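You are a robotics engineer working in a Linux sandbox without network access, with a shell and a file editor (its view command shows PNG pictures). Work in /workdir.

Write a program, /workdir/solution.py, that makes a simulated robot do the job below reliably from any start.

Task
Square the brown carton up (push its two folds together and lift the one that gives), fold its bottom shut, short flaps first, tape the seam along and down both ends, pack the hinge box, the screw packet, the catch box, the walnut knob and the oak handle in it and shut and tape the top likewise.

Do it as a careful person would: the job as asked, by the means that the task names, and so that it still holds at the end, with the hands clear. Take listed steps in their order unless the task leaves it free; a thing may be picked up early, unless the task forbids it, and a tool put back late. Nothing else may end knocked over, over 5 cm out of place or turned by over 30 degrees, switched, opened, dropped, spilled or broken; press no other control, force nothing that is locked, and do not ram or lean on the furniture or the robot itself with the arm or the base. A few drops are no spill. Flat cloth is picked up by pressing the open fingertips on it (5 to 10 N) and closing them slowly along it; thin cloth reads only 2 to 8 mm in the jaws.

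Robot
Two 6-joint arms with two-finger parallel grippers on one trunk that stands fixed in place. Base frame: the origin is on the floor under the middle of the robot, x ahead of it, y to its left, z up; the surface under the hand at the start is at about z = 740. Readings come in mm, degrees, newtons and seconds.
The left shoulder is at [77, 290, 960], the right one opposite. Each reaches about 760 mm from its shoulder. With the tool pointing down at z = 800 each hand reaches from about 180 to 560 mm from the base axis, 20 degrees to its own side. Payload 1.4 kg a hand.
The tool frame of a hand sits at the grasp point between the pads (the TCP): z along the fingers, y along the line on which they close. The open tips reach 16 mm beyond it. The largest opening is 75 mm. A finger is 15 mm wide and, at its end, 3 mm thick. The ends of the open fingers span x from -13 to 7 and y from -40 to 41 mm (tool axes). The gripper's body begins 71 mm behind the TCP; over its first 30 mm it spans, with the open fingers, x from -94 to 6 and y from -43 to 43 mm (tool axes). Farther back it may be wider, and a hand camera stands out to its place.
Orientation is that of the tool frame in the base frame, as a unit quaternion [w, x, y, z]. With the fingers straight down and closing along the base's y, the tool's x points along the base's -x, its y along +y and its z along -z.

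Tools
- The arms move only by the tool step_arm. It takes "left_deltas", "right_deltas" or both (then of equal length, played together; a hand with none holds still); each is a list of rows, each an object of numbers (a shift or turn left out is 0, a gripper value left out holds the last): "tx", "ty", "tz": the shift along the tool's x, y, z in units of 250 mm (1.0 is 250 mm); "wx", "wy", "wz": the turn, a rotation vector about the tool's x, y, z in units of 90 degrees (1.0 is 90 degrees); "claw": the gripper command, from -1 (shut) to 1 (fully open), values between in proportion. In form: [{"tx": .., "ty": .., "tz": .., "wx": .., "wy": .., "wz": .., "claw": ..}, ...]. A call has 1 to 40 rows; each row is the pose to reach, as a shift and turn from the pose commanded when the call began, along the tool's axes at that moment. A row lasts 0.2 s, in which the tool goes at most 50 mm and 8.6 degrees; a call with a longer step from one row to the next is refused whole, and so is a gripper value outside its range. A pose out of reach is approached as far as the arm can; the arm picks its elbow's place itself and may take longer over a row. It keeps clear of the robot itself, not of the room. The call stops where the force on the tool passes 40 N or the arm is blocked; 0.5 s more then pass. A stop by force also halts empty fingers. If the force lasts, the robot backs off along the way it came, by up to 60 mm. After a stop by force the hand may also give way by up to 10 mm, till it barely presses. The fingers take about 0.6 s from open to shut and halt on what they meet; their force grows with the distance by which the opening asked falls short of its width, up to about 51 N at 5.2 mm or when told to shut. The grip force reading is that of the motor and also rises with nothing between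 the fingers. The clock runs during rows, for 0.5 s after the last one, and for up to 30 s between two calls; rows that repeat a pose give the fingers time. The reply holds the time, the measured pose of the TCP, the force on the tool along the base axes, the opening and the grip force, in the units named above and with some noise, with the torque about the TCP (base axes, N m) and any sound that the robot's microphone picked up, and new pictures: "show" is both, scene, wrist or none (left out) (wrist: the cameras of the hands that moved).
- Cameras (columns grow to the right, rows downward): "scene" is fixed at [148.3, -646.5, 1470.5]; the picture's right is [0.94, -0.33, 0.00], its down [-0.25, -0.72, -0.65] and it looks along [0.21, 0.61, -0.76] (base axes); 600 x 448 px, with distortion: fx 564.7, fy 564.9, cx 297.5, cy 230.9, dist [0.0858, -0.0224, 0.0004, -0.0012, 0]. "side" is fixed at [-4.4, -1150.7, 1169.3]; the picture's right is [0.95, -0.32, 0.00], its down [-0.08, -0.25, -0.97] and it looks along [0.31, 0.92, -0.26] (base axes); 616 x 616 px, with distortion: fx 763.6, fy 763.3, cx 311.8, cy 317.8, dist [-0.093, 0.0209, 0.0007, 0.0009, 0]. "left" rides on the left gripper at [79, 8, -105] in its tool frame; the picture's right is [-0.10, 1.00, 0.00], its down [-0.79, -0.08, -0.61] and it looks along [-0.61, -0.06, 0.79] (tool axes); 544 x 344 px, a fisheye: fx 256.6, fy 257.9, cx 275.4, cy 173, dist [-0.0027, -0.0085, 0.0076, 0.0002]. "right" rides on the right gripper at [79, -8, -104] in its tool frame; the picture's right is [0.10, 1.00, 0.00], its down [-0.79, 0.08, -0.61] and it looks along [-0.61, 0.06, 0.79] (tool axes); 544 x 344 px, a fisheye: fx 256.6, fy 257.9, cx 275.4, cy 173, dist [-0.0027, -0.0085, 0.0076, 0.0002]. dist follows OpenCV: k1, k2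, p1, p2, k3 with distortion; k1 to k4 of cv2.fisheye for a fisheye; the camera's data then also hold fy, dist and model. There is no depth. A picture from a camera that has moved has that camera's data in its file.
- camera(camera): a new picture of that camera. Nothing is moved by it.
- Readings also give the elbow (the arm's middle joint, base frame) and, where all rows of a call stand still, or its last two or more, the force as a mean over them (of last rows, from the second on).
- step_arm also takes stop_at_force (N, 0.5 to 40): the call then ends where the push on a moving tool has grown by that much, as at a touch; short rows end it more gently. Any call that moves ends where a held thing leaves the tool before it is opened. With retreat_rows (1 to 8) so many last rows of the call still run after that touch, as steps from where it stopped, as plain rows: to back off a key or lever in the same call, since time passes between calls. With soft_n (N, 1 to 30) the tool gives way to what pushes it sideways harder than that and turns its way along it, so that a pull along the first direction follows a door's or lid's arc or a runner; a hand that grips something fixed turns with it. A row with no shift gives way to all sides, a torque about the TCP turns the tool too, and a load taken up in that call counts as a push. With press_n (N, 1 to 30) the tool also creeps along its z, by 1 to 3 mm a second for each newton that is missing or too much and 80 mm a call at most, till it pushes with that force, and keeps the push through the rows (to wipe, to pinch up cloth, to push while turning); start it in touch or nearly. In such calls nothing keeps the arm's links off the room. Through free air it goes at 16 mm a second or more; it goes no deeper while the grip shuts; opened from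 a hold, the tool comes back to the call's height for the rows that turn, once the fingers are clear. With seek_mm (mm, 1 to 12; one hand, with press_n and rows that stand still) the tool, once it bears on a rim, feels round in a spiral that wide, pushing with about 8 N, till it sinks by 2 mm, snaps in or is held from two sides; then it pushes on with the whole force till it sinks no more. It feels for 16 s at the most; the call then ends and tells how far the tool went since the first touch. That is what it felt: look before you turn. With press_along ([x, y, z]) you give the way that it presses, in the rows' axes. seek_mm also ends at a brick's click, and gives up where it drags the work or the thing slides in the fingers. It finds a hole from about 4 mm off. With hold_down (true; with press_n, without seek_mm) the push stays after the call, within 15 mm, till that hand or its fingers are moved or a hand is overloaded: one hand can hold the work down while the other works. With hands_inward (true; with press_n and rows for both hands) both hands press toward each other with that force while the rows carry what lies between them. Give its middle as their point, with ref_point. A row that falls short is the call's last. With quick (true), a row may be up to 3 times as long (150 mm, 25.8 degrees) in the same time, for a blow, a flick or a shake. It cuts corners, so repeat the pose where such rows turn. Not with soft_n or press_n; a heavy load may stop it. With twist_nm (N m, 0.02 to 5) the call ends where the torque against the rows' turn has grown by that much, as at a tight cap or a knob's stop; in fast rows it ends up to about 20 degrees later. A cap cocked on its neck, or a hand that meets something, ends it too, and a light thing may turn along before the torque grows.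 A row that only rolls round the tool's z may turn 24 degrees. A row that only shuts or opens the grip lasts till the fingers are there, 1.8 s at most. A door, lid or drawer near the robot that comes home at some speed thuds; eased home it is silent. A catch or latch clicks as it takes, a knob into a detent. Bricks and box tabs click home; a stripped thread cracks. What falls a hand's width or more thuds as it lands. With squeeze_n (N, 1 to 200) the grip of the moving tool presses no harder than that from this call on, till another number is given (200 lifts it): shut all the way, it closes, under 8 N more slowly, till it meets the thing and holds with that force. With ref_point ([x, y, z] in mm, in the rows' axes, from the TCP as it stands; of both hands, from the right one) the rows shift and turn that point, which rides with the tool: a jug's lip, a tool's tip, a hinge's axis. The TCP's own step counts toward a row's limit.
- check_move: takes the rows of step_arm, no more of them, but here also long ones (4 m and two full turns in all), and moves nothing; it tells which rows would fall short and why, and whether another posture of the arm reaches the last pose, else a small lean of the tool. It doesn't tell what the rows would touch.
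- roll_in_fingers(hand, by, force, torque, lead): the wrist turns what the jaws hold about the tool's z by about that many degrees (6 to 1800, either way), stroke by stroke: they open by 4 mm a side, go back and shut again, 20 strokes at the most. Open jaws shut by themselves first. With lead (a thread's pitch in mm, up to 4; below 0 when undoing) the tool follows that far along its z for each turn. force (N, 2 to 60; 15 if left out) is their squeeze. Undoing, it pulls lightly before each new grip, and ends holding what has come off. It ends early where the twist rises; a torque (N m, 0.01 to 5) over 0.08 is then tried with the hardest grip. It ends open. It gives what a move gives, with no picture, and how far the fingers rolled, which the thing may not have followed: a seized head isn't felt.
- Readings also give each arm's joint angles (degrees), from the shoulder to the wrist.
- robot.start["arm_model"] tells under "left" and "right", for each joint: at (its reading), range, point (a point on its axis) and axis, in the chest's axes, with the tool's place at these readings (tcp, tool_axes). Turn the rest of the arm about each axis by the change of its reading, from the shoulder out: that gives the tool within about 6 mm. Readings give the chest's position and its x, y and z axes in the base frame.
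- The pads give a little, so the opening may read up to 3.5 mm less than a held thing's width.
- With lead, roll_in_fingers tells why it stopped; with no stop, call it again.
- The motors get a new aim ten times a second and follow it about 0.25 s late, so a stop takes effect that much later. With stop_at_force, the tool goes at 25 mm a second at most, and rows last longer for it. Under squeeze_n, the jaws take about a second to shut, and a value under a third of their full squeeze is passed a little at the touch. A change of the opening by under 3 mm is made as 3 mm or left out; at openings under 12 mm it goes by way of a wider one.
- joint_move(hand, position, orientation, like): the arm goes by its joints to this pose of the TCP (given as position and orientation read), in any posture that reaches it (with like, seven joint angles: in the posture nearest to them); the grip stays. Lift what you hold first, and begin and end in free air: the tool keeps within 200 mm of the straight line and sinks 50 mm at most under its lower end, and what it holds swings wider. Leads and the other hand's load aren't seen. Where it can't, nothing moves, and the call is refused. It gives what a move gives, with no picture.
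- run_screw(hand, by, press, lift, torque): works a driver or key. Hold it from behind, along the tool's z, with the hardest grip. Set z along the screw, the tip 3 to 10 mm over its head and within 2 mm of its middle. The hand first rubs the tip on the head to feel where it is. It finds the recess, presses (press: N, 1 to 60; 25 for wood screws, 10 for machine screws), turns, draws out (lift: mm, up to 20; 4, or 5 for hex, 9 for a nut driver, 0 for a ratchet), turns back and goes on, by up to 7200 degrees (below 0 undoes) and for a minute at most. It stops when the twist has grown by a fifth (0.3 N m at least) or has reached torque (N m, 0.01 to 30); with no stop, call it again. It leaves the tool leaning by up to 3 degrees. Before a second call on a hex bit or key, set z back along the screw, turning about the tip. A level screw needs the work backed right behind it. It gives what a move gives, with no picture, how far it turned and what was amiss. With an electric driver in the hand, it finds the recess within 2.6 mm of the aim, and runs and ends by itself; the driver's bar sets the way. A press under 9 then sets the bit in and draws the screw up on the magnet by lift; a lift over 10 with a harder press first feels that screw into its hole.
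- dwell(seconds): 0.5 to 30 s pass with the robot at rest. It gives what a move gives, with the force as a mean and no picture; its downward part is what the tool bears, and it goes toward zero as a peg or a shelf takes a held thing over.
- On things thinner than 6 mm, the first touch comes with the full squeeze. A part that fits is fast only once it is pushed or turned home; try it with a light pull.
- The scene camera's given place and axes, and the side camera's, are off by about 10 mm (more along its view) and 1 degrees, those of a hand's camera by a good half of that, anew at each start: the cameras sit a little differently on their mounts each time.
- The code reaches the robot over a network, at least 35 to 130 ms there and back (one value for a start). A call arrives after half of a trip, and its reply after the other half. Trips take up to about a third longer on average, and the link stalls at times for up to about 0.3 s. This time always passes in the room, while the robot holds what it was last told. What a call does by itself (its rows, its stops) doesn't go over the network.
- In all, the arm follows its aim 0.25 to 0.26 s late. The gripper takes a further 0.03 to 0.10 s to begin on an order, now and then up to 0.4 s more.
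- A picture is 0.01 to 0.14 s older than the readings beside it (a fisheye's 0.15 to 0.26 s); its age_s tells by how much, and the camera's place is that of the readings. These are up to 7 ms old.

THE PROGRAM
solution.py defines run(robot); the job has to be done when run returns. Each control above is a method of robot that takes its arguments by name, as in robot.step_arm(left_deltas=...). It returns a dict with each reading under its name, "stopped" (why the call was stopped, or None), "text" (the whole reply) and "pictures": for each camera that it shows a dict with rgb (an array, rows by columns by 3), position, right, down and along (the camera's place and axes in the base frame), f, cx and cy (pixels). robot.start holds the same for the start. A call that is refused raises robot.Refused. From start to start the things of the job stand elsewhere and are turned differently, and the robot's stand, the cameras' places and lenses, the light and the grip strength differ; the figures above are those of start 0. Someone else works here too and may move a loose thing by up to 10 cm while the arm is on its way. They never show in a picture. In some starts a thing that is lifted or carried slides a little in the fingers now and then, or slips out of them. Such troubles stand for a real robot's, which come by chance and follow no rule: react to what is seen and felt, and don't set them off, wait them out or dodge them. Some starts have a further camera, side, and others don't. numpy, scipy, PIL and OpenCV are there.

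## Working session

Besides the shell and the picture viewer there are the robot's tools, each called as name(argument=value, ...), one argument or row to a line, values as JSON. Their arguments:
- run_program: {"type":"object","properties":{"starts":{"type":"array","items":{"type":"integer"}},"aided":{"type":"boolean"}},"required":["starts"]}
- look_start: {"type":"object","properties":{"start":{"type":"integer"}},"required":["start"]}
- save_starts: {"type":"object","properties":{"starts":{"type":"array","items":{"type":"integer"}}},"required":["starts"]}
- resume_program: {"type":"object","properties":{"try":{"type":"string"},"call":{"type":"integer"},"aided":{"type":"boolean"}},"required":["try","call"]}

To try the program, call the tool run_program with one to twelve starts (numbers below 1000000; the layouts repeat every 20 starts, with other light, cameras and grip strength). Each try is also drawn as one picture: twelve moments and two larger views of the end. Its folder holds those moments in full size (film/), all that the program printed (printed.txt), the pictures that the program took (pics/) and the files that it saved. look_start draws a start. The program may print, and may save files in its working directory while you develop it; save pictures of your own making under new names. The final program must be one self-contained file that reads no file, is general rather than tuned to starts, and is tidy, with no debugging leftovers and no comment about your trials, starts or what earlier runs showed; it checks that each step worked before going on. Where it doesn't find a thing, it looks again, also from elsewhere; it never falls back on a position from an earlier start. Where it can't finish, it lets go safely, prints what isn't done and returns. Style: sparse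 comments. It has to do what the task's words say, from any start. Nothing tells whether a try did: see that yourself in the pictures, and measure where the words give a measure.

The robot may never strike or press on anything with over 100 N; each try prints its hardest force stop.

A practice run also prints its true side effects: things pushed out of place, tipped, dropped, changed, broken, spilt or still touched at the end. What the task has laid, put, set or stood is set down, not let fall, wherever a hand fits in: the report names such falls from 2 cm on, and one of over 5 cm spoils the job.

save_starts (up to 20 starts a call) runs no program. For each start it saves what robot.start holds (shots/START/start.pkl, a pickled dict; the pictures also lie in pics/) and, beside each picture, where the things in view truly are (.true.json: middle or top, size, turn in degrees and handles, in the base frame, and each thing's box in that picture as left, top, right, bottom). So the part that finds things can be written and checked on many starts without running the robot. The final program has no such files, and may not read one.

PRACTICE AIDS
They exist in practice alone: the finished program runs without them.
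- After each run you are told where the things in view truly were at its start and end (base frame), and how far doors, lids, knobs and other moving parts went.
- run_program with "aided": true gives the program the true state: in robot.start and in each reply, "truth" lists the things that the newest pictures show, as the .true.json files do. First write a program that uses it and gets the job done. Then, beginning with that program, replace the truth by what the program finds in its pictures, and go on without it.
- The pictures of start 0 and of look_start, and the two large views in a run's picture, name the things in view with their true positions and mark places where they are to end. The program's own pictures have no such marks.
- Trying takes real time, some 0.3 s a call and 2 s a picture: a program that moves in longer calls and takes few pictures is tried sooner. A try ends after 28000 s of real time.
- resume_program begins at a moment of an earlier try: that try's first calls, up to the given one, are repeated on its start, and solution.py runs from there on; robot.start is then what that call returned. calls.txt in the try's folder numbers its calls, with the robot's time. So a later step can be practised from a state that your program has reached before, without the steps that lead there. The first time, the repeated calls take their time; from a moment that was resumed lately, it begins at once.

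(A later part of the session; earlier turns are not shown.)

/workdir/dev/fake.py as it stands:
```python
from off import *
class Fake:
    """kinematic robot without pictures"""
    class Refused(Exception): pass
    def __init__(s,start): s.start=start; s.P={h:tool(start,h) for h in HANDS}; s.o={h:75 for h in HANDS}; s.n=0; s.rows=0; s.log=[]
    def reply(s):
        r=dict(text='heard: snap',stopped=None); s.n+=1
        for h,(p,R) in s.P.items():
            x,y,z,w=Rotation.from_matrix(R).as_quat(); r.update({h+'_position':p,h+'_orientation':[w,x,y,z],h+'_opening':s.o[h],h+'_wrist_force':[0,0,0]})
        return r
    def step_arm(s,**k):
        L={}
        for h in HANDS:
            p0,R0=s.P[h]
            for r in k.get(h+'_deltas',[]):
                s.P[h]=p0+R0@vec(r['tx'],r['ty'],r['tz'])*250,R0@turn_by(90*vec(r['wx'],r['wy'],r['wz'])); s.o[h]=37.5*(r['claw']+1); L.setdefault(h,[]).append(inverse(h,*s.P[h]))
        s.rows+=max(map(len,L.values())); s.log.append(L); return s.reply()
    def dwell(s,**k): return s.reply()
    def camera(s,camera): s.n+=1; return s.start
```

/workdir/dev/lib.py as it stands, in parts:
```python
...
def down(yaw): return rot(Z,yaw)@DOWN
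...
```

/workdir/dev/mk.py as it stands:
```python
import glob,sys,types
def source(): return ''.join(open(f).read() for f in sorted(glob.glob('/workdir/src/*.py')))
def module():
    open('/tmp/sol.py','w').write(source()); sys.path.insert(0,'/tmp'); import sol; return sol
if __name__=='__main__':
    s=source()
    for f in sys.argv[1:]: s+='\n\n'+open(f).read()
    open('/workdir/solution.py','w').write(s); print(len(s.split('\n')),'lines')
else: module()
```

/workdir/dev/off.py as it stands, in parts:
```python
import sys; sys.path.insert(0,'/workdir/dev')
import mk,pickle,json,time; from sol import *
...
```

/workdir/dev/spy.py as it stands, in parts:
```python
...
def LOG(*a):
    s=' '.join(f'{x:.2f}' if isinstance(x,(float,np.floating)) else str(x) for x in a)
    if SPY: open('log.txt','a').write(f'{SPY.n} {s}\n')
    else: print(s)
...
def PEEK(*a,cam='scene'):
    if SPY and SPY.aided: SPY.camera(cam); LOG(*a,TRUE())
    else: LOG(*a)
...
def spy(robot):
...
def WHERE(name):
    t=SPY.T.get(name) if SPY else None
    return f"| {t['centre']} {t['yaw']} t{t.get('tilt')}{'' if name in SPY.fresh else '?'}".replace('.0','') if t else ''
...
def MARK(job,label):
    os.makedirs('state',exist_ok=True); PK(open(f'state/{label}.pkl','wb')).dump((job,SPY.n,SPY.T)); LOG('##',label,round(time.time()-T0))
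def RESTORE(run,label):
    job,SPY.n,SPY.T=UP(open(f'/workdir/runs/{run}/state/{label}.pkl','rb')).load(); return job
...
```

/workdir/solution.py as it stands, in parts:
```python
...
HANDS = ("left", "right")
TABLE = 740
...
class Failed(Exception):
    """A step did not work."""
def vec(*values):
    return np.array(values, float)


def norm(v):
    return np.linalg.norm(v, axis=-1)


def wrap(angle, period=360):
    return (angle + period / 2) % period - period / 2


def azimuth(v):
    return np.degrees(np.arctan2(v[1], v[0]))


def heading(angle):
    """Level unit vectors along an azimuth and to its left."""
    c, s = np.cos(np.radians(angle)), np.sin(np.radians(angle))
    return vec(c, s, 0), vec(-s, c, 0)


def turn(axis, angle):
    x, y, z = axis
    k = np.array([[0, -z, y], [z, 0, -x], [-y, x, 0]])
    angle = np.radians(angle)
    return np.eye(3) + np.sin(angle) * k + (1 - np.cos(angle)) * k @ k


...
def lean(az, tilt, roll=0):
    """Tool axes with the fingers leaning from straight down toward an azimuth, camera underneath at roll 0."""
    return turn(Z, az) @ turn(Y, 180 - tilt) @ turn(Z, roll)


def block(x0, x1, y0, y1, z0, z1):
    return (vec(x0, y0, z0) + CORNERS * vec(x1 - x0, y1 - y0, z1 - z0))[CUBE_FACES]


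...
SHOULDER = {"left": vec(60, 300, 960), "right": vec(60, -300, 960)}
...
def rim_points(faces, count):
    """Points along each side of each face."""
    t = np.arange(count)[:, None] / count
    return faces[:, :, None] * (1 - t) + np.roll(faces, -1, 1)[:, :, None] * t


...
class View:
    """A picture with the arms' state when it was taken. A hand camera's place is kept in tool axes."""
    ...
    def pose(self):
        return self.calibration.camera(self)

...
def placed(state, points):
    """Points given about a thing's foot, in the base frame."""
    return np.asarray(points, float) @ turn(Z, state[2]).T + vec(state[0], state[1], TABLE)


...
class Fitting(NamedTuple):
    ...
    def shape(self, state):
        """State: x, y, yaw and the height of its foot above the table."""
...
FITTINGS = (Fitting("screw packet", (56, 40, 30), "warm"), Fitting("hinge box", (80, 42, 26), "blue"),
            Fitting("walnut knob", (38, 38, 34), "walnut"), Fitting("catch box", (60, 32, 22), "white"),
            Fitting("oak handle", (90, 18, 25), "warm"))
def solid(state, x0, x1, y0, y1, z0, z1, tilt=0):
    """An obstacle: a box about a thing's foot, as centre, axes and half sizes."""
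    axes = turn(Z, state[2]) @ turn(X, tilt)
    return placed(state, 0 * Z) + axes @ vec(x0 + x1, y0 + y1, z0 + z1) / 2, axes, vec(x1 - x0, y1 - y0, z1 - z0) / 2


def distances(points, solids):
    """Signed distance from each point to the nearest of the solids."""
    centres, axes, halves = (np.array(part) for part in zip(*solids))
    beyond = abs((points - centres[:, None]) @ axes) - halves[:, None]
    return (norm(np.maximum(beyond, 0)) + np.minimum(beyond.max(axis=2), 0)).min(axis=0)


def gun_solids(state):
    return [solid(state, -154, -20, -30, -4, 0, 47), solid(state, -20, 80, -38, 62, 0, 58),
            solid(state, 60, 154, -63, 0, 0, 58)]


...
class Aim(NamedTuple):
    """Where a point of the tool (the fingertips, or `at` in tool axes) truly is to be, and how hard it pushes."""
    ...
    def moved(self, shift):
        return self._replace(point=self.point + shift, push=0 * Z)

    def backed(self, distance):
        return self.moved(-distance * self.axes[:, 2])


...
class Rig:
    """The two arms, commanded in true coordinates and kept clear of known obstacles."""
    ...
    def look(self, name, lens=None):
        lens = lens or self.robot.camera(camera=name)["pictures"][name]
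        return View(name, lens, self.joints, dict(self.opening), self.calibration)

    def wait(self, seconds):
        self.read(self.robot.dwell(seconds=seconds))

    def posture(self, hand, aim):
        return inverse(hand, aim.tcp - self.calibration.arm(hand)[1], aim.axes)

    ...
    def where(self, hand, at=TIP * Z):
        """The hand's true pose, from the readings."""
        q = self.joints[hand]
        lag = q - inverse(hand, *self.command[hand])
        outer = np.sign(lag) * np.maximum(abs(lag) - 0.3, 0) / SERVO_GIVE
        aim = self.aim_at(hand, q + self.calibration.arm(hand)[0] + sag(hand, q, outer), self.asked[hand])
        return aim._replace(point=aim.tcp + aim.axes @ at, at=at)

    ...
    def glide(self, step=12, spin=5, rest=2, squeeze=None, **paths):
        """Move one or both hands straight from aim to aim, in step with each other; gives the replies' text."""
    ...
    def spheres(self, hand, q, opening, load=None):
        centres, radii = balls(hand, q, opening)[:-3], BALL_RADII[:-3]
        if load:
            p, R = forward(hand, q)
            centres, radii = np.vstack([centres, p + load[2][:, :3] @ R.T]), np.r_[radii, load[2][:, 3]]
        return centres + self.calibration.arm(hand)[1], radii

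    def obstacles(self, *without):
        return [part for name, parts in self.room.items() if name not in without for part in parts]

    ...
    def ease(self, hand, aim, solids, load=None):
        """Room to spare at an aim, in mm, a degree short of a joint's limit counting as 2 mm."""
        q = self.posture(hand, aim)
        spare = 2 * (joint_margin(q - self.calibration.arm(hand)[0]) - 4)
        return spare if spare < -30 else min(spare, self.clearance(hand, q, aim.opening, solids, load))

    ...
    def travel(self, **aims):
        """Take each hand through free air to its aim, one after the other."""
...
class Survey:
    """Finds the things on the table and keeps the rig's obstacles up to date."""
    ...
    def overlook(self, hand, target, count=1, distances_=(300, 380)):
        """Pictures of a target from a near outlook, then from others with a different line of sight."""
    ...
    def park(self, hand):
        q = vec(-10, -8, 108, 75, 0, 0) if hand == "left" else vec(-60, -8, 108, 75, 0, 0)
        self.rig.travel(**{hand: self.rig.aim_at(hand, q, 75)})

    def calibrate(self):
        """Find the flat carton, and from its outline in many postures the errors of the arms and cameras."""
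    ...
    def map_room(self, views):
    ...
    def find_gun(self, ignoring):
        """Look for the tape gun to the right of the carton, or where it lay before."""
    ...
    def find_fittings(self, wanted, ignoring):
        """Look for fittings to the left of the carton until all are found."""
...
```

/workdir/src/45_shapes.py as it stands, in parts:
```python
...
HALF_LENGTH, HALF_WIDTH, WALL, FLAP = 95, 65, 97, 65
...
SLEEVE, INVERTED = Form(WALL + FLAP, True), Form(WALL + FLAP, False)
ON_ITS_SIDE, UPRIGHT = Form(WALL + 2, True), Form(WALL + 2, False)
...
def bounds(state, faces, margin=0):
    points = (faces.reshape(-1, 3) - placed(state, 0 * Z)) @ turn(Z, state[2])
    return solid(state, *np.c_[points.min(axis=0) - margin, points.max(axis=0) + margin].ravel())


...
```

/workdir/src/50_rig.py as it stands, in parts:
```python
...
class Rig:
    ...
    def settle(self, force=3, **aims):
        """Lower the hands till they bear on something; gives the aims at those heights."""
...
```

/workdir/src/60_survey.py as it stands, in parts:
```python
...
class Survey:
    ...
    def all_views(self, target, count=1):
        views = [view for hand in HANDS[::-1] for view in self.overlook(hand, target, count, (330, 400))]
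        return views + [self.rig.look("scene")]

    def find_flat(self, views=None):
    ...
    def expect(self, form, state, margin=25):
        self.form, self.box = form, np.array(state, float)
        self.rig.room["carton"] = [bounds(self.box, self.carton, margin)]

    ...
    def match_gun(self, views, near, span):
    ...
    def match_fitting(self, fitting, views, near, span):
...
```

```bash
cd /workdir && cat > src/70_moves.py <<'E'


# ---------------------------------------------------------------- hand poses about the carton

SIDE = {"left": 1, "right": -1}


class Folds(NamedTuple):
    """The hands at the two folds of the flat carton: how far each is swung, and where it feels the table."""

    flat: np.ndarray
    swing: dict
    floor: dict

    def aim(self, hand, along, up, tilt=42, push=0 * Z, opening=0):
        R = lean(self.flat[2] + 90 - 90 * SIDE[hand], tilt, -90 * SIDE[hand]) @ turn(Y, -self.swing[hand])
        lower_tip = placed(self.flat, vec(along, 0, self.floor[hand] + up))
        return Aim(lower_tip + R[:, 1] * np.sign(R[2, 1]) * opening / 2, R, opening, push)

    def squeeze(self, hand, angle, force, up=3, opening=0, radius=130, down=0):
        """The left hand stops its fold while the right one pushes toward it, the end wall raised by `angle`."""
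        c, s, _ = heading(angle)[0]
        line = vec(189 + 130 * c, 0, 130 * s)
        push = turn(Z, self.flat[2]) @ line * force / norm(line)
        if hand == "left":
            return self.aim(hand, -95, 0, push=push * (1, 1, 0) - (3 + force / 5) * Z)
        return self.aim(hand, 95 + radius * c, up + radius * s, np.interp(angle, (90, 140), (42, 20)),
                        -push - down * Z, opening)


class Box(NamedTuple):
    """The box with its worked end up. Its length runs from the left hand's end to the right hand's."""

    x: float
    y: float
    yaw: float
    rim: float

    def at(self, along, across, up):
        return placed(self, vec(along, across, self.rim + up))

    def way(self, along, across, up):
        return turn(Z, self.yaw) @ vec(along, across, up)

    def local(self, point):
        return (point - self.at(0, 0, 0)) @ turn(Z, self.yaw)

    def pinch(self, along, across, up, pitch, swing, opening=0):
        R = turn(Z, self.yaw + 90) @ turn(Y, -pitch) @ turn(X, -swing) @ lean(0, 0, 90)
        return Aim(self.at(along, across, up), R, opening, at=0 * Z)

    def end(self, hand, across, up, gap=0, force=0):
        """The shut fingertips against the hand's end wall."""
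        point = self.at(-SIDE[hand] * (HALF_LENGTH + 1 + gap), across, up)
        az = azimuth(point - SHOULDER[hand])
        az += -22 if hand == "left" else np.clip(wrap(self.yaw + 180 - az), -68, 68)
        return Aim(point, lean(az, 60), 0, self.way(SIDE[hand] * force, 0, 0))

    def short(self, hand, inside, up, opening=75, inward=0, down=0, across=0):
        """The leading finger `inside` mm in from the hand's end wall, the jaws closing along the box."""
        side = SIDE[hand]
        R = turn(self.way(0, 1, 0), -25) @ lean(self.yaw + 90, 10) if hand == "left" else lean(self.yaw + 90, 17)
        middle = self.at(side * (inside - 92.5), across - 16, up - 4) + side * opening / 2 * R[:, 1]
        return Aim(middle, R, opening, self.way(side * inward, 0, -down))

    def long(self, hand, across, up, inward=0, down=0):
        R, opening = (lean(self.yaw - 44, 58), 0) if hand == "left" else (lean(self.yaw + 90, 58), 75)
        return Aim(self.at(0, SIDE[hand] * across, up), R, opening, self.way(0, -SIDE[hand] * inward, -down))

    def straddle(self, up, down=0, opening=40, along=-62, across=0):
        return Aim(self.at(along, across, up), lean(self.yaw, 48), opening, -down * Z)

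    def hold(self, across, up, down=0, along=45, swing=43):
        return Aim(self.at(along, across, up), lean(self.yaw - swing, 58), 0, -down * Z)

    def roll(self, grip, along, up, rise, push=0, down=0, across=0):
        """The gun's roller at a place on the seam, its handle raised by `rise` degrees from the way it tapes."""
        gun = turn(Z, self.yaw) @ turn(Y, rise) @ turn(X, 90)
        return Aim(self.at(along, across, up), gun @ grip.axes, 0, self.way(push, 0, -down), grip.local(ROLLER))

    def inside(self, along, across, up, sway, opening=0):
        return Aim(self.at(along, across, up), turn(self.way(0, 1, 0), -sway) @ lean(self.yaw + 90, 12), opening,
                   at=0 * Z)


def both(pose, *steps):
    return {hand: [pose(hand, *step) for step in steps] for hand in HANDS}


class GunGrip(NamedTuple):
    """The tool's place and axes about the lying gun's foot."""

    point: np.ndarray
    axes: np.ndarray

    def local(self, points):
        return (points - self.point) @ self.axes

    def aim(self, state, up=0, opening=0):
        return Aim(placed(state, self.point + up * Z), turn(Z, state[2]) @ self.axes, opening, at=0 * Z)

    @property
    def load(self):
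        return 4.5, self.local(vec(20, 0, 29)), np.c_[self.local(GUN_BALLS[:, :3]), GUN_BALLS[:, 3]]


GUN_BALLS = np.array([[-135, -17, 29, 20], [-100, -17, 29, 20], [30, -10, 29, 30], [30, 34, 29, 30], [52, 12, 29, 30],
                      [8, 12, 29, 30], [90, -30, 29, 28], [128, -42, 29, 28]])
ROLLER = vec(138, -50, 29)
WORK_GRIP = GunGrip(vec(-58, -17, 25), lean(0, 16, 180))
E
cat > src/80_job.py <<'E'


# ---------------------------------------------------------------- the job

NEAR_RISE = 32
SLOTS = {"screw packet": (58, 0), "hinge box": (3, 0), "walnut knob": (-62, 0), "catch box": (3, 26),
         "oak handle": (-33, 0)}


def choose(options, spare, enough=12):
    """The first option with enough room to spare, else the roomiest."""
    best = None
    for option in options:
        room = spare(option)
        if room >= enough:
            return option, room
        if best is None or room > best[1]:
            best = option, room
    return best


class Job:
    def __init__(self, robot):
        self.rig = Rig(robot)
        self.survey = Survey(self.rig)
        self.gun_home = None

    @property
    def box(self):
        return Box(*self.survey.box[:3], 0 if self.survey.form.lying else self.survey.form.rim)

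    def spare(self, paths, *touched, load=None, other=None):
        solids = self.rig.obstacles("table", *touched) + [solid(0 * Z, -2e3, 2e3, -2e3, 2e3, -500, -14)]
        return min(self.rig.ease(hand, aim, solids, load, other) for hand, path in paths.items() for aim in path)

    def first_look(self):
        self.survey.calibrate()
        self.gun_home = self.survey.find_gun()
        self.survey.find_fittings(FITTINGS)

    # ------------------------------------------------------------ where to work

    def room_to_work(self, box, packing=False):
        """Room to spare in all that is still to be done to the box where it stands."""
        rig, load = self.rig, WORK_GRIP.load
        room = min(self.spare(both(box.short, (-35, 52, 20), (38, -36), (11, -36, 17)), "carton"),
                   self.spare(both(box.long, (90, 52), (23, 6)), "carton"))
        if room < -10:
            return room
        gun = [box.roll(WORK_GRIP, *step) for step in ((130, -45, 90), (-108, -46, NEAR_RISE), (-108, -46, 62))]
        beside = rig.spheres("right", rig.posture("right", box.roll(WORK_GRIP, -85, 14, 42)), 22, load)
        sides = rim_points(placed(box, block(-95, 95, -65, 65, 20, 20)[:1, :] * 0 + block(-95, 95, -65, 65, 20, 20)[4]), 5)
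        room = min(room, self.spare({"right": gun}, "carton", "gun", load=load),
                   self.spare({"left": [box.hold(30, 4)]}, "carton", other=beside),
                   distances(sides.reshape(-1, 3), rig.obstacles("table", "carton")).min() - 30)
        if packing:
            room = min(room, self.spare({"left": [box.inside(58, -20, -50, 20), box.inside(3, -20, -20, 12),
                                                  box.inside(-62, -20, -50, -5), box.inside(-15, -15, 105, 20)]},
                                        "carton"))
        return room

    def workplace(self, form):
        spots = [Box(x, y, yaw, form.rim) for x in range(370, 460, 20) for y in range(-180, -10, 20) for yaw in (-44, -48)]
        box, room = choose(spots, lambda box: self.room_to_work(box, form == UPRIGHT), np.inf)
        LOG("workplace", box, room)
        return box

    def carry(self, goal, height):
        """Take the box by its end walls between both hands and put it elsewhere."""
        rig, box = self.rig, self.box
        box, goal = box._replace(rim=height), goal._replace(rim=height)
        rig.travel(**{hand: box.end(hand, 0, 25, 40) for hand in HANDS})
        rig.glide(step=8, **both(box.end, (0, 0, 15), (0, 0), (0, 0, 0, 6), (0, 12, 0, 6)))
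        self.bear(box, goal, 0, 12)
        rig.glide(step=8, **both(goal.end, (0, -1, 0, 6), (0, 0), (0, 15, 40)))
        self.survey.find_box(self.survey.form, np.r_[goal[:3], self.survey.box[3:]])

    def bear(self, box, goal, across, up):
        stations = [Box(*between) for between in np.linspace(box, goal, 5)[1:]]
        self.rig.glide(step=10, **{hand: [station.end(hand, across, up, 0, 6) for station in stations] for hand in HANDS})

    # ------------------------------------------------------------ squaring up

    def square(self):
        for up in (3, 5, 1, 6, 2):
            folds = self.reach_folds()
            if self.lift_fold(folds, up):
                break
            self.rig.glide(**{hand: [self.rig.where(hand), self.rig.where(hand).moved(70 * Z)] for hand in HANDS})
        else:
            raise Failed("the carton's fold did not give")
        self.rig.glide(step=6, spin=2, **both(
            folds.squeeze, (40, 10), (50, 8), (60, 7), (70, 6), (80, 5), (86, 5), (86, 4, 3, 12, 130, 1),
            (86, 4, 3, 24, 130, 1), (86, 4, 3, 36, 130, 1), (88, 4, 3, 36, 120, 2), (92, 4, 3, 36, 108, 5),
            (100, 3, 4, 36, 106, 9)))
        PEEK("cradle", self.rig.force["right"])
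        self.rig.glide(step=25, left=[folds.aim("left", -130, 20), folds.aim("left", -180, 130)])
        self.rig.glide(step=6, right=[folds.squeeze("right", angle, 0, 6, 36, 108, 10) for angle in (110, 120, 130, 138)])
        self.rig.wait(4)
        PEEK("over", self.rig.force["right"])
        self.rig.glide(step=8, right=[*(folds.squeeze("right", angle, 0, 6, 36, 108, 3) for angle in range(130, 80, -10)),
                                      folds.aim("right", 130, 190, opening=36)])
        self.survey.find_box(SLEEVE, np.r_[folds.flat, np.zeros(5)])

    def reach_folds(self):
        rig, flat = self.rig, self.survey.find_flat()
        folds = Folds(flat, {}, dict.fromkeys(HANDS, 2))
        for hand in HANDS:
            def spare(swing):
                trial = folds._replace(swing={hand: swing})
                return self.spare({hand: [trial.squeeze(hand, *step) for step in ((0, 0), (0, 24), (90, 5))]
                                   + [trial.aim(hand, 65 - 178 * SIDE[hand], up) for up in (0, 50)]}, "carton")
            folds.swing[hand], room = choose(range(0, 61, 6), spare, 10)
            LOG("swing", hand, folds.swing[hand], room)
        outside = {hand: folds.aim(hand, 65 - 178 * SIDE[hand], 4) for hand in HANDS}
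        rig.travel(**{hand: aim.moved(45 * Z) for hand, aim in outside.items()})
        for hand, aim in rig.settle(**outside).items():
            folds.floor[hand] = aim.point[2] - TABLE
        LOG("floor", *folds.floor.values(), *rig.force.values())
        return folds

    def lift_fold(self, folds, up):
        rig, frame = self.rig, Box(*folds.flat, folds.floor["right"])
        rig.glide(step=5, left=folds.aim("left", -108, 1), right=folds.aim("right", 236, up))
        for force, rise in ((10, 1), (18, 3), (24, 6), (28, 9), (28, 13)):
            rig.glide(step=6, spin=2, **both(folds.squeeze, *[(0, 0, up)] * (rise == 1), (0, force, up + rise)))
            stop, tip = (frame.local(rig.where(hand).point) for hand in HANDS)
            PEEK("push", force, stop, tip, *rig.force.values())
            if stop[0] > -70 or tip[0] - stop[0] < 295:
                return False
            if tip[2] > 12:
                break
        rig.glide(step=6, spin=2, **both(folds.squeeze, (6, 22), (10, 20), (15, 17), (22, 14), (30, 12)))
        stop, tip = (frame.local(rig.where(hand).point) for hand in HANDS)
        PEEK("thirty", stop, tip, *rig.force.values())
        return tip[2] > 35 and abs(np.hypot(tip[0] - stop[0] - 190, tip[2]) - 130) < 14

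    # ------------------------------------------------------------ standing the box up and turning it over

    def upend(self, form):
        """Pinch the lying box's upper flap, lift till the box hangs from it, and set it down at the workplace."""
        rig, goal = self.rig, self.workplace(form)
        height = form.rim + FLAP - 12

        def path(option):
            pitch, swing, along = option
            box, (skew, _, _, flap, _) = self.box, self.survey.box[3:]
            top, edge = 2 * HALF_WIDTH * heading(skew)[1], (FLAP - 12) * heading(flap)[0]
            grasp = box.pinch(along + top[0] / 2, -WALL / 2 - edge[0], top[1] + 2 - edge[1], pitch, swing, 60)
            between, clear = Box(*np.mean([box, goal], axis=0)[:3], 0), np.hypot(height, 132) + 12
            return [grasp.backed(50), grasp, box.pinch(along, -77, clear - 42, 35, swing),
                    between.pinch(along, 55, clear, 8, swing), goal.pinch(along, 66, FLAP + 16, 5, swing),
                    goal.pinch(along, 66, FLAP - 14, 3, swing)]

        options = list(itertools.product((55, 45), (35, 50), (-20, 0)))
        option, room = choose(options, lambda option: self.spare({"left": path(option)}, "carton"), 16)
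        LOG("pinch", option, room)
        if room < 12:
            self.carry(self.lying_place(), 95)
            option, room = choose(options, lambda option: self.spare({"left": path(option)}, "carton"), 16)
        before, grasp, *lift, down = path(option)
        self.survey.park("right")
        rig.travel(left=before)
        rig.glide(left=grasp)
        rig.grip("left", 0, 25)
        PEEK("pinched", rig.opening["left"], rig.force["left"])
        if rig.opening["left"] < 1:
            raise Failed("the flap is not between the fingers")
        rig.glide(step=15, spin=4, left=lift)
        PEEK("hang", rig.force["left"])
        rig.glide(step=8, left=down)
        PEEK("down", rig.force["left"])
        rig.grip("left", 50)
        rig.glide(step=20, left=down._replace(opening=50).backed(70))
        self.survey.find_box(form, np.r_[goal[:3], self.survey.box[3:]])

    def lying_place(self):
        """Where the lying box clears the placard and its flap is easy to pinch."""
        reach = self.survey.form.rim - WALL / 2

        def spare(box):
            corners = np.array([box.at(along, reach, 0) for along in (-95, 0, 95)])
            return min(self.spare({"left": [box.pinch(0, -102, 132, 45, 35, 60).backed(50)]}, "carton"),
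                       distances(corners, self.rig.room["placard"]).min())

        return choose([Box(x, -110, -88, 0) for x in range(420, 350, -10)], spare, 30)[0]

    def tip_over(self):
        """Lift the taped box by two off-centre points, so that it swings onto its side."""
        rig, box, goal = self.rig, self.box._replace(rim=0), self.lying_place()
        rig.travel(**{hand: box.end(hand, -38, 123, 40) for hand in HANDS})
        rig.glide(step=7, **both(box.end, (-38, 100, 18), (-38, 100), (-38, 100, 0, 6)))
        PEEK("squeezed", *rig.force.values())
        rig.glide(step=6, **both(box.end, (0, 154, 0, 6)))
        PEEK("lifted", *rig.force.values())
        self.bear(box, goal, -16, 154)
        rig.glide(step=7, **both(goal.end, (-16, 103, 0, 6)))
        PEEK("lying", *rig.force.values())
        rig.glide(step=7, **both(goal.end, (-16, 103), (-16, 120, 40)))
        self.survey.find_box(ON_ITS_SIDE, np.r_[goal[:3], np.zeros(5)])

    # ------------------------------------------------------------ flaps

    def fold_short_flaps(self):
        """Fold both in at once, and crease them by closing the jaws on wall and flap."""
        rig, box = self.rig, self.box
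        rig.travel(left=box.short("left", -50, 100, 20), right=box.short("right", -45, 52, 20, across=-110))
        rig.glide(step=20, **both(box.short, (-38, 52, 20)))
        PEEK("ready", *rig.force.values())
        rig.glide(step=10, **both(box.short, (0, 48, 30, 2), (20, 42, 50, 5, 2), (35, 30, 65, 3, 5), (42, 8, 75, 0, 6),
                                  (40, -15, 75, -2, 5), (38, -36, 75, -4, 4)))
        PEEK("in", *rig.force.values())
        widths = (45, 32, 17) if self.survey.form == INVERTED else (40, 32)
        rig.glide(rest=3, squeeze=200, **both(box.short, *[(width - 6, -36, width) for width in widths]))
        rig.wait(6)
        PEEK("pliers", *rig.force.values(), *rig.opening.values())
        rig.glide(rest=3, **both(box.short, (42, -34)))
        rig.glide(**both(box.short, (38, 26, 70), (-30, 40, 20)))
        rig.glide(step=25, left=box.short("left", -50, 100, 20), right=box.short("right", -45, 45, 20, across=-130))
        self.survey.box[[5, 7]] = 85
        self.survey.find_box()

    def fold_long_flaps(self):
        rig, box = self.rig, self.box
        rig.travel(left=box.long("left", 115, 60), right=box.long("right", 130, 60))
        rig.glide(step=8, **both(box.long, (95, 50), (68, 52, 1), (58, 51, 5, 1), (50, 48, 6, 2), (40, 44, 6, 4),
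                                 (33, 39, 5, 6), (27, 28, 4, 8), (24, 18, 2, 10), (23, 6, 0, 12)))
        rig.wait(6)
        PEEK("pressed", *[box.local(rig.where(hand).point) for hand in HANDS], *rig.force.values())
        rig.glide(step=15, **both(box.long, (45, 55), (100, 75)))
        self.survey.box[[4, 6]] = 50
        self.survey.find_box()

    # ------------------------------------------------------------ the tape gun

    def take_gun(self, grip):
        rig, survey = self.rig, self.survey
        for _ in range(4):
            before = survey.gun
            rig.travel(right=grip.aim(before, 90, 60))
            if not survey.match_gun([rig.look("right")], before, 24):
                survey.find_gun()
            elif norm(survey.gun[:2] - before[:2]) < 12:
                break
        rig.glide(step=15, right=[grip.aim(survey.gun, up, 60) for up in (50, 0)])
        if not 17 < rig.grip("right", 0, 200) < 27:
            raise Failed("the gun's handle is not between the fingers")
        LOG("gun held", rig.opening["right"], rig.force["right"])
        rig.load["right"] = grip.load
        del rig.room["gun"]

    def lay_gun(self, grip, state):
        rig = self.rig
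        rig.glide(step=8, right=[grip.aim(state, 15), grip.aim(state, 1)])
        rig.load["right"] = None
        rig.glide(right=grip.aim(state, 1))
        LOG("gun laid", rig.force["right"])
        rig.grip("right", 60)
        rig.glide(step=20, right=grip.aim(state, 90, 60))
        self.survey.gun, rig.room["gun"] = state, gun_solids(state)

    def shift_gun(self, goal):
        """Lay the gun elsewhere, by a grip that suits both places."""
        grips = [GunGrip(vec(-48, -17, 25), lean(0, tilt)) for tilt in (15, 25, 35, 5)]
        grip, room = choose(grips, lambda grip: self.spare(
            {"right": [grip.aim(state, up, 60) for state in (self.survey.gun, goal) for up in (0, 90)]}, "gun"))
        LOG("shift", goal, room)
        self.take_gun(grip)
        start = self.survey.gun
        change = np.r_[goal[:2] - start[:2], wrap(goal[2] - start[2])]
        self.rig.glide(right=[grip.aim(start + share * change, 30) for share in (0, 0.5, 1)])
        self.lay_gun(grip, goal)

    def ready_gun(self):
        """Turn the gun where it lies till the wrist can take it the way it tapes."""
        gun = self.survey.find_gun()
        solids = self.rig.obstacles("table", "gun")

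        def spare(state):
            return min(self.spare({"right": [WORK_GRIP.aim(state, up, 60) for up in (0, 90)]}, "gun"),
                       (distances(placed(state, GUN_BALLS[:, :3]), solids) - GUN_BALLS[:, 3]).min() - 20)

        changes = sorted(itertools.product((0, -30, -60, -90), (0, -25, 25), range(0, 71, 5)),
                         key=lambda change: norm(vec(*change) * (0.5, 0.5, 1)))
        goal, room = choose([gun + change for change in changes], spare, 14)
        LOG("ready", goal - gun, room)
        if norm(goal - gun):
            self.shift_gun(goal)

    def tape(self):
        rig, box, grip = self.rig, self.box, WORK_GRIP

        def roll(*steps, step=8):
            return rig.glide(step=step, spin=4, right=[box.roll(grip, *values) for values in steps])

        def peek(label):
            PEEK(label, box.local(rig.where("left").point), rig.force["left"],
                 box.local(rig.where("right", grip.local(ROLLER)).point), rig.force["right"])

        self.take_gun(grip)
        spot = self.survey.gun
        rig.glide(step=15, right=grip.aim(spot, 90))
        rig.travel(left=box.straddle(80, opening=50))
        rig.glide(step=8, left=[box.straddle(50, 0, 50), box.straddle(28, 4, 50), box.straddle(15, 10, 44),
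                                box.straddle(5, 18)])
        rig.travel(right=box.roll(grip, 150, -20, 90, across=-30))
        rig.look("right")
        roll((130, -46, 90), step=15)
        peek("over")
        roll((110, -46, 90, -6))
        peek("press")
        roll((110, -5, 88, -6))
        peek("up")
        roll((106, 10, 84, -4), (99, 19, 80, -2, 2), (87, 18, 76, -2, 8), (50, 17, 72, -3, 12))
        peek("top")
        rig.glide(step=25, left=[box.straddle(3, along=-68), box.straddle(30, along=-75, across=20),
                                 box.hold(110, 40, along=-40, swing=25), box.hold(90, 40)])
        roll((0, 15, 60, -3, 10), (-40, 15, 50, -3, 10), (-75, 15, 42, -3, 10), step=10)
        rig.glide(step=10, left=[box.hold(20, 25), box.hold(20, 4, 16)])
        peek("end")
        roll((-95, 12, 38, -2, 6), (-106, 3, 35, 0, 4), (-108, -12, NEAR_RISE, 4, 3), (-108, -14, NEAR_RISE, 9),
             (-108, -46, NEAR_RISE, 9), step=6)
        peek("down")
        roll((-108, -46, 48, 7), (-108, -46, 62, 7))
        peek("cut")
        roll((-140, -44, 55))
        rig.glide(step=25, left=[box.hold(30, 30), box.hold(150, 80, along=-10, swing=25)])
        rig.glide(step=25, right=[box.roll(grip, -130, 50, 60), box.roll(grip, 60, 50, 70, across=-80)])
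        rig.travel(right=grip.aim(spot, 90))
        self.lay_gun(grip, spot)
        self.survey.box[4:] = 90
        self.survey.find_box()
        self.survey.overlook("left", box.at(-95, 0, -20), 1, (220, 280), box.way(0.8, 0, -0.6))
        self.survey.overlook("right", box.at(95, 0, -20), 1, (220, 280), box.way(-0.8, 0, -0.6))

    # ------------------------------------------------------------ packing

    def grasp_of(self, fitting):
        state, (length, width, height) = self.survey.fittings[fitting], fitting.size
        az = azimuth(placed(state, 0 * Z) - SHOULDER["left"])
        yaws = (az, az - 40, az + 40) if length == width else (state[2], state[2] + 180)

        def aim(option):
            yaw, tilt, sway = option
            ahead = heading(yaw)[0]
            point = placed(state, (state[3] + height - 15) * Z) - max(0, length / 2 - 32) * ahead
            return Aim(point, turn(ahead, sway) @ lean(yaw, tilt), width + 26 - abs(sway) / 4)

        options = sorted(itertools.product(yaws, range(-12, 61, 8), range(-32, 33, 8)),
                         key=lambda option: abs(option[1] - 12) + 3 * abs(option[2]) + abs(wrap(option[0] - az)) / 20)
        option, room = choose(options, lambda option: self.spare(
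            {"left": [aim(option), aim(option).backed(45).moved(25 * Z)]}, fitting), 8)
        LOG("grasp", fitting.name, vec(*option), room)
        return aim(option)

    def pack(self, fitting):
        rig, survey, (length, width, height) = self.rig, self.survey, fitting.size
        for _ in range(4):
            before = survey.fittings[fitting]
            rig.travel(left=self.grasp_of(fitting).backed(45).moved(25 * Z)._replace(opening=75))
            if not survey.match_fitting(fitting, [rig.look("left")], before, 24):
                survey.find_fittings([fitting])
            elif norm(survey.fittings[fitting][:2] - before[:2]) < 12:
                break
        grasp = self.grasp_of(fitting)
        rig.glide(left=[grasp.backed(35), grasp])
        held = rig.grip("left", 0, 15)
        LOG("held", held, rig.force["left"])
        rig.glide(step=20, left=grasp.backed(30).moved(50 * Z))
        del rig.room[fitting]
        rig.load["left"] = 1, 15 * Z, np.array([[x * (length - width) / 2, 0, 15, width / 2 + 8] for x in (-1, 0, 1)])
        box, (along, base) = self.box, SLOTS[fitting.name]
        low, sway = 8 + base + height - box.rim, np.clip(along / 4, -12, 15)

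        def inside(along, across, up, sway):
            return choose([box.inside(along, across, up, sway + more) for more in range(40)],
                          lambda aim: rig.ease("left", aim, rig.room["body"]), 4)[0]

        way = [inside(-15, -15, 112, 12), inside(0.3 * along - 5, -17, 45, sway / 2), inside(along, -20, low + 32, sway)]
        rig.travel(left=way[0])
        rig.glide(step=15, left=way[1:])
        last = rig.settle(2, left=inside(along, -20, low + 20, sway))["left"]
        PEEK("low", box.local(last.point), low, rig.force["left"], WHERE(fitting.name))
        LOG(WHERE(fitting.name))
        rig.grip("left", width + 10)
        rig.load["left"] = None
        rig.glide(step=20, left=[aim._replace(opening=width + 10) for aim in way[::-1]])

    def steps(self):
        yield "look round", self.first_look
        yield "square", self.square
        yield "stand", lambda: self.upend(INVERTED)
        yield "ready", self.ready_gun
        yield "shorts", self.fold_short_flaps
        yield "longs", self.fold_long_flaps
        yield "tape", self.tape
        yield "tip", self.tip_over
        yield "upend", lambda: (self.upend(UPRIGHT), self.survey.park("right"))
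        for fitting in FITTINGS:
            yield fitting.name, functools.partial(self.pack, fitting)
        yield "topshorts", lambda: (self.survey.find_box(), self.fold_short_flaps())
        yield "toplongs", self.fold_long_flaps
        yield "toptape", self.tape
        yield "gunback", lambda: self.shift_gun(self.gun_home)
E
cat > dev/main.py <<'E'
def run(robot):
    r=spy(robot); job=RESTORE(*FROM) if FROM else Job(r); on=not FROM
    try:
        for name,step in job.steps():
            if on: step(); MARK(job,name)
            elif name==FROM[1]: on=True
            if name==UNTIL: break
    except Exception as e:
        print('FAILED',name,str(e)[:80]); LOG('FAILED',name,e,[(f.name,f.lineno) for f in traceback.extract_tb(e.__traceback__)][1:]); PEEK(*job.rig.joints.values())
E
cat > dev/b.sh <<'E'
#!/bin/bash
# b.sh [until] [run label]
cd /workdir
if [ -n "$2" ]; then echo "UNTIL='$1'; FROM=('$2','$3')" > /tmp/cfg.py; grep "## $3" runs/$2/log.txt; else echo "UNTIL='$1'; FROM=None" > /tmp/cfg.py; fi
python3 dev/mk.py dev/spy.py /tmp/cfg.py dev/main.py && python3 -m py_compile solution.py
E
cat > dev/l.sh <<'E'
#!/bin/bash
# l.sh run [from-label] [width]
sed -n "/${2:-.}/,\$p" /workdir/runs/$1/log.txt | sed -E 's/ +/ /g; s/\[ /[/g; s/ \]/]/g; s/([0-9])\. /\1 /g; s/([0-9])\.\]/\1]/g; s/[a-z]{2}-?[0-9]+\? //g; s/[bflr][bt]-?[0-2] //g; s/np.float64//g' | cut -c1-${3:-170}
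E
chmod +x dev/*.sh; cat > /tmp/dry.py <<'E'
import sys; sys.path.insert(0,'/workdir/dev')
from fake import *
old=pickle.load(open('/tmp/first.pkl','rb'))
GUN={0:(329,-476,-7),1:(438,-567,22),2:(519,-542,-1),3:(406,-487,-2),5:(525,-449,9),6:(471,-483,24),7:(69,-518,-21),8:(443,-552,20)}
out=[]
def L(*a):
    if a[0] in('swing','workplace','pinch','ready','shift','grasp'): out.append(' '.join(f'{x:.0f}' if isinstance(x,float) else str(tuple(x)[:3]) if isinstance(x,Box) else str(x.round()) if isinstance(x,np.ndarray) else str(x)[:5] if isinstance(x,str) else str(x) for x in a))
sol.LOG=L; sol.PEEK=lambda *a:None
Rig.settle=lambda s,force=3,**a:(s.glide(**a),a)[1]
Rig.look=lambda s,n,l=None: View(n,l,s.joints,dict(s.opening),s.calibration) if l else None
g0=Rig.grip
def grip(s,h,o,sq=None): g0(s,h,o,sq); s.opening[h]=max(o,22); return 22
Rig.grip=grip
def find_box(s,form=None,guess=None):
    if form: s.expect(form,guess)
    s.all_views(placed(s.box,90*Z)); s.expect(s.form,s.box,4)
Survey.find_box=find_box; Survey.find_flat=lambda s:s.flat; Survey.find_gun=lambda s:s.gun
Survey.match_gun=Survey.match_fitting=lambda *a:True
l0=Job.lift_fold; Job.lift_fold=lambda *a:l0(*a) or True
def mkjob(i):
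    r=Fake(start(i)[0]); J=Job(r); S=J.survey; S.flat,_,_,J.rig.calibration.values,T=old[i]; S.map_room(list(S.first.values())); J.rig.calibration.values=np.zeros(30)
    S.gun=J.gun_home=vec(*GUN.get(i%20,(430,-520,5))); J.rig.room['gun']=gun_solids(S.gun)
    for F in FITTINGS: s=S.fittings[F]=vec(*T[F.name]['centre'][:2],T[F.name]['yaw'],8); J.rig.room[F]=[bounds(s,F.shape(s))]
    return J,r
if __name__=='__main__':
  for i in map(int,sys.argv[1:]):
    t=time.time(); J,r=mkjob(i); out.clear()
    try:
        for n,f in J.steps():
            if n!='look round': f()
    except Failed as e:
        import traceback; out.append(f'FAILED {n} {e} {[(f.name,f.lineno) for f in traceback.extract_tb(e.__traceback__)][1:4]}')
    print(i,round(time.time()-t),'s',r.n,r.rows,'|',' | '.join(out).replace('. ',' ').replace('.]',']').replace('  ',' '))
E
python3 /tmp/dry.py 1 0 6 8
```

```text
1 5 s 194 2728 | swing left 0 14 | swing right 0 12 | workp (410, -180, -48) 29 | pinch (55, 50, -20) 41 | ready [0 0 0] 18 | workp (430, -60, -44) 20 | pinch (55, 35, -20) 42 | grasp screw [-40 12  0] 28 | grasp screw [-40 12  0] 28 | grasp hinge [-51 20  0] 19 | grasp hinge [-51 20  0] 19 | grasp walnu [-5 12 0] 41 | grasp walnu [-5 12 0] 41 | grasp catch [-47 12  0] 29 | grasp catch [-47 12  0] 29 | grasp oak h [51 12 0] 32 | grasp oak h [51 12 0] 32 | shift [ 438 -567  22] 23
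0 5 s 211 2966 | swing left 6 11 | swing right 6 -13 | workp (410, -180, -48) 29 | pinch (45, 50, 0) -6 | ready [ 0 -25 25] 18 | shift [ 329 -501  18] 3 | workp (410, -80, -48) 17 | pinch (55, 35, -20) 25 | grasp screw [-70 12  0] 20 | grasp screw [-70 12  0] 20 | grasp hinge [-81 12  0] 33 | grasp hinge [-81 12  0] 33 | grasp walnu [-8 12 0] 41 | grasp walnu [-8 12 0] 41 | grasp catch [-77 12  0] 29 | grasp catch [-77 12  0] 29 | grasp oak h [21 12 0] 29 | grasp oak h [21 12 0] 29 | shift [ 329 -476  -7] 3
6 5 s 204 2813 | swing left 0 14 | swing right 60 -29 | workp (410, -180, -48) 29 | pinch (55, 50, -20) 49 | ready [ 0 0 10] 21 | shift [ 471 -483  34] 23 | workp (430, -100, -44) 20 | pinch (55, 35, -20) 42 | grasp screw [-44 12  0] 23 | grasp screw [-44 12  0] 23 | grasp hinge [-55 12  0] 33 | grasp hinge [-55 12  0] 33 | grasp walnu [-11 12  0] 41 | grasp walnu [-11 12  0] 41 | grasp catch [-51 12  0] 29 | grasp catch [-51 12  0] 29 | grasp oak h [47 12 0] 32 | grasp oak h [47 12 0] 32 | shift [ 471 -483  24] 23
8 5 s 202 2780 | swing left 0 14 | swing right 54 0 | workp (410, -180, -48) 29 | pinch (55, 50, -20) 46 | ready [0 0 5] 21 | shift [ 443 -552  25] 23 | workp (430, -60, -44) 20 | pinch (55, 35, -20) 42 | grasp screw [345 12  0] 30 | grasp screw [345 12  0] 30 | grasp hinge [334 12  0] 33 | grasp hinge [334 12  0] 33 | grasp walnu [-14 28  0] 39 | grasp walnu [-14 28  0] 39 | grasp catch [338 28  0] 29 | grasp catch [338 28  0] 29 | grasp oak h [ 76 12 -32] 18 | grasp oak h [ 76 12 -32] 18 | shift [ 443 -552  20] 23
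```

```bash
cd /workdir && ls && wc -l src/*.py dev/*.py && cat dev/b.sh dev/main.py dev/spy.py dev/l.sh dev/mk.py
```

```text
dev
pics
runs
shots
solution.py
src
start0
v
    61 src/10_geometry.py
    83 src/20_arm.py
   181 src/30_view.py
   117 src/40_fit.py
   102 src/45_shapes.py
   235 src/50_rig.py
   229 src/60_survey.py
   110 src/70_moves.py
   404 src/80_job.py
    14 dev/crop.py
    38 dev/dry.py
    19 dev/fake.py
    23 dev/fitk.py
   177 dev/job.py
    41 dev/kin.py
   185 dev/lib.py
     9 dev/main.py
     9 dev/mk.py
    23 dev/mont.py
    33 dev/off.py
    63 dev/spy.py
    35 dev/vis.py
  2191 total
#!/bin/bash
# b.sh [until] [run label]
cd /workdir
if [ -n "$2" ]; then echo "UNTIL='$1'; FROM=('$2','$3')" > /tmp/cfg.py; grep "## $3" runs/$2/log.txt; else echo "UNTIL='$1'; FROM=None" > /tmp/cfg.py; fi
python3 dev/mk.py dev/spy.py /tmp/cfg.py dev/main.py && python3 -m py_compile solution.py
def run(robot):
    r=spy(robot); job=RESTORE(*FROM) if FROM else Job(r); on=not FROM
    try:
        for name,step in job.steps():
            if on: step(); MARK(job,name)
            elif name==FROM[1]: on=True
            if name==UNTIL: break
    except Exception as e:
        print('FAILED',name,str(e)[:80]); LOG('FAILED',name,e,[(f.name,f.lineno) for f in traceback.extract_tb(e.__traceback__)][1:]); PEEK(*job.rig.joints.values())
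import pickle,time,os,traceback,sys
np.set_printoptions(precision=1,suppress=True,linewidth=220)
SPY=None
def LOG(*a):
    s=' '.join(f'{x:.2f}' if isinstance(x,(float,np.floating)) else str(x) for x in a)
    if SPY: open('log.txt','a').write(f'{SPY.n} {s}\n')
    else: print(s)
def TRUE():
    if not SPY or not SPY.T: return ''
    s=SPY; c=s.T.get('brown carton',{})
    o=f"| C{c.get('centre')} y{c.get('yaw')} t{c.get('tilt')}{'' if 'brown carton' in s.fresh else '?'} ".replace('.0','')
    for k,t in sorted(s.T.items(),key=lambda kv:kv[0].split()[::-1]):
        if 'now' in t and 'back wall' not in k: o+=''.join(w[0] for w in k.split())[:2]+f"{t['now']:.0f}{'' if k in s.fresh else '?'} "
    return o
def PEEK(*a,cam='scene'):
    if SPY and SPY.aided: SPY.camera(cam); LOG(*a,TRUE())
    else: LOG(*a)
class Spy:
    def __init__(s,robot):
        s.r=robot; s.n=0; s.T={}; s.fresh=set(); s.Refused=robot.Refused; s.start=robot.start; s.aided='truth' in robot.start; s.see(robot.start)
    def see(s,r):
        if r.get('truth') and r.get('pictures'):
            s.fresh={t['name'].replace('brown carton ','') for t in r['truth']}
            for t in r['truth']: s.T[t['name'].replace('brown carton ','')]=t
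    def call(s,k,**kw):
        r=getattr(s.r,k)(**kw); s.n+=1; s.see(r)
        if k!='camera':
            e=[l for l in r['text'].split('\n') if not l.startswith(('stops so far','clock','left_','right_','chest','left joints allow','right joints allow'))]
            if e: LOG('  >',' ; '.join(e)[:400])
        return r
    def camera(s,camera): return s.call('camera',camera=camera)
    def __getattr__(s,k): return lambda **kw: s.call(k,**kw)
def spy(robot):
    global SPY
    SPY=Spy(robot); os.makedirs('views',exist_ok=True); look=Rig.look
    def look2(rig,name,lens=None):
        v=look(rig,name,lens); v.n=SPY.n
        L={k:x for k,x in v.lens.items() if k!='rgb'}; L['jpg']=cv2.imencode('.jpg',v.lens['rgb'],[1,97,cv2.IMWRITE_JPEG_SAMPLING_FACTOR,cv2.IMWRITE_JPEG_SAMPLING_FACTOR_444])[1]
        pickle.dump((name,L,dict(rig.joints),dict(rig.opening),rig.calibration.values,rig.calibration.mount,SPY.T,SPY.fresh),open(f'views/{SPY.n:03d}_{name}.pkl','wb'))
        return v
    Rig.look=look2
    return SPY
def WHERE(name):
    t=SPY.T.get(name) if SPY else None
    return f"| {t['centre']} {t['yaw']} t{t.get('tilt')}{'' if name in SPY.fresh else '?'}".replace('.0','') if t else ''
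def BOX():
    K=('brown carton','back wall','left wall','right wall')
    if not SPY or any(k not in SPY.T for k in K): return ''
    P=[vec(*SPY.T[k]['centre']) for k in K]; F=[k in SPY.fresh for k in K]
    c=(P[2]+P[3])/2 if F[2] and F[3] else (P[0]+P[1])/2
    return f"| {c[:2]} {azimuth(P[3]-P[2]):.1f}{'' if all(F) else ''.join('01'[f] for f in F)}"
import io
class PK(pickle.Pickler):
    def persistent_id(s,o):
        if o is SPY: return 'SPY'
        if isinstance(o,type) and globals().get(o.__name__) is o and o.__module__==Aim.__module__: return o.__name__
class UP(pickle.Unpickler):
    def persistent_load(s,k): return globals()[k]
def MARK(job,label):
    os.makedirs('state',exist_ok=True); PK(open(f'state/{label}.pkl','wb')).dump((job,SPY.n,SPY.T)); LOG('##',label,round(time.time()-T0))
def RESTORE(run,label):
    job,SPY.n,SPY.T=UP(open(f'/workdir/runs/{run}/state/{label}.pkl','rb')).load(); return job
T0=time.time()
#!/bin/bash
# l.sh run [from-label] [width]
sed -n "/${2:-.}/,\$p" /workdir/runs/$1/log.txt | sed -E 's/ +/ /g; s/\[ /[/g; s/ \]/]/g; s/([0-9])\. /\1 /g; s/([0-9])\.\]/\1]/g; s/[a-z]{2}-?[0-9]+\? //g; s/[bflr][bt]-?[0-2] //g; s/np.float64//g' | cut -c1-${3:-170}
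import glob,sys,types
def source(): return ''.join(open(f).read() for f in sorted(glob.glob('/workdir/src/*.py')))
def module():
    open('/tmp/sol.py','w').write(source()); sys.path.insert(0,'/tmp'); import sol; return sol
if __name__=='__main__':
    s=source()
    for f in sys.argv[1:]: s+='\n\n'+open(f).read()
    open('/workdir/solution.py','w').write(s); print(len(s.split('\n')),'lines')
else: module()
```

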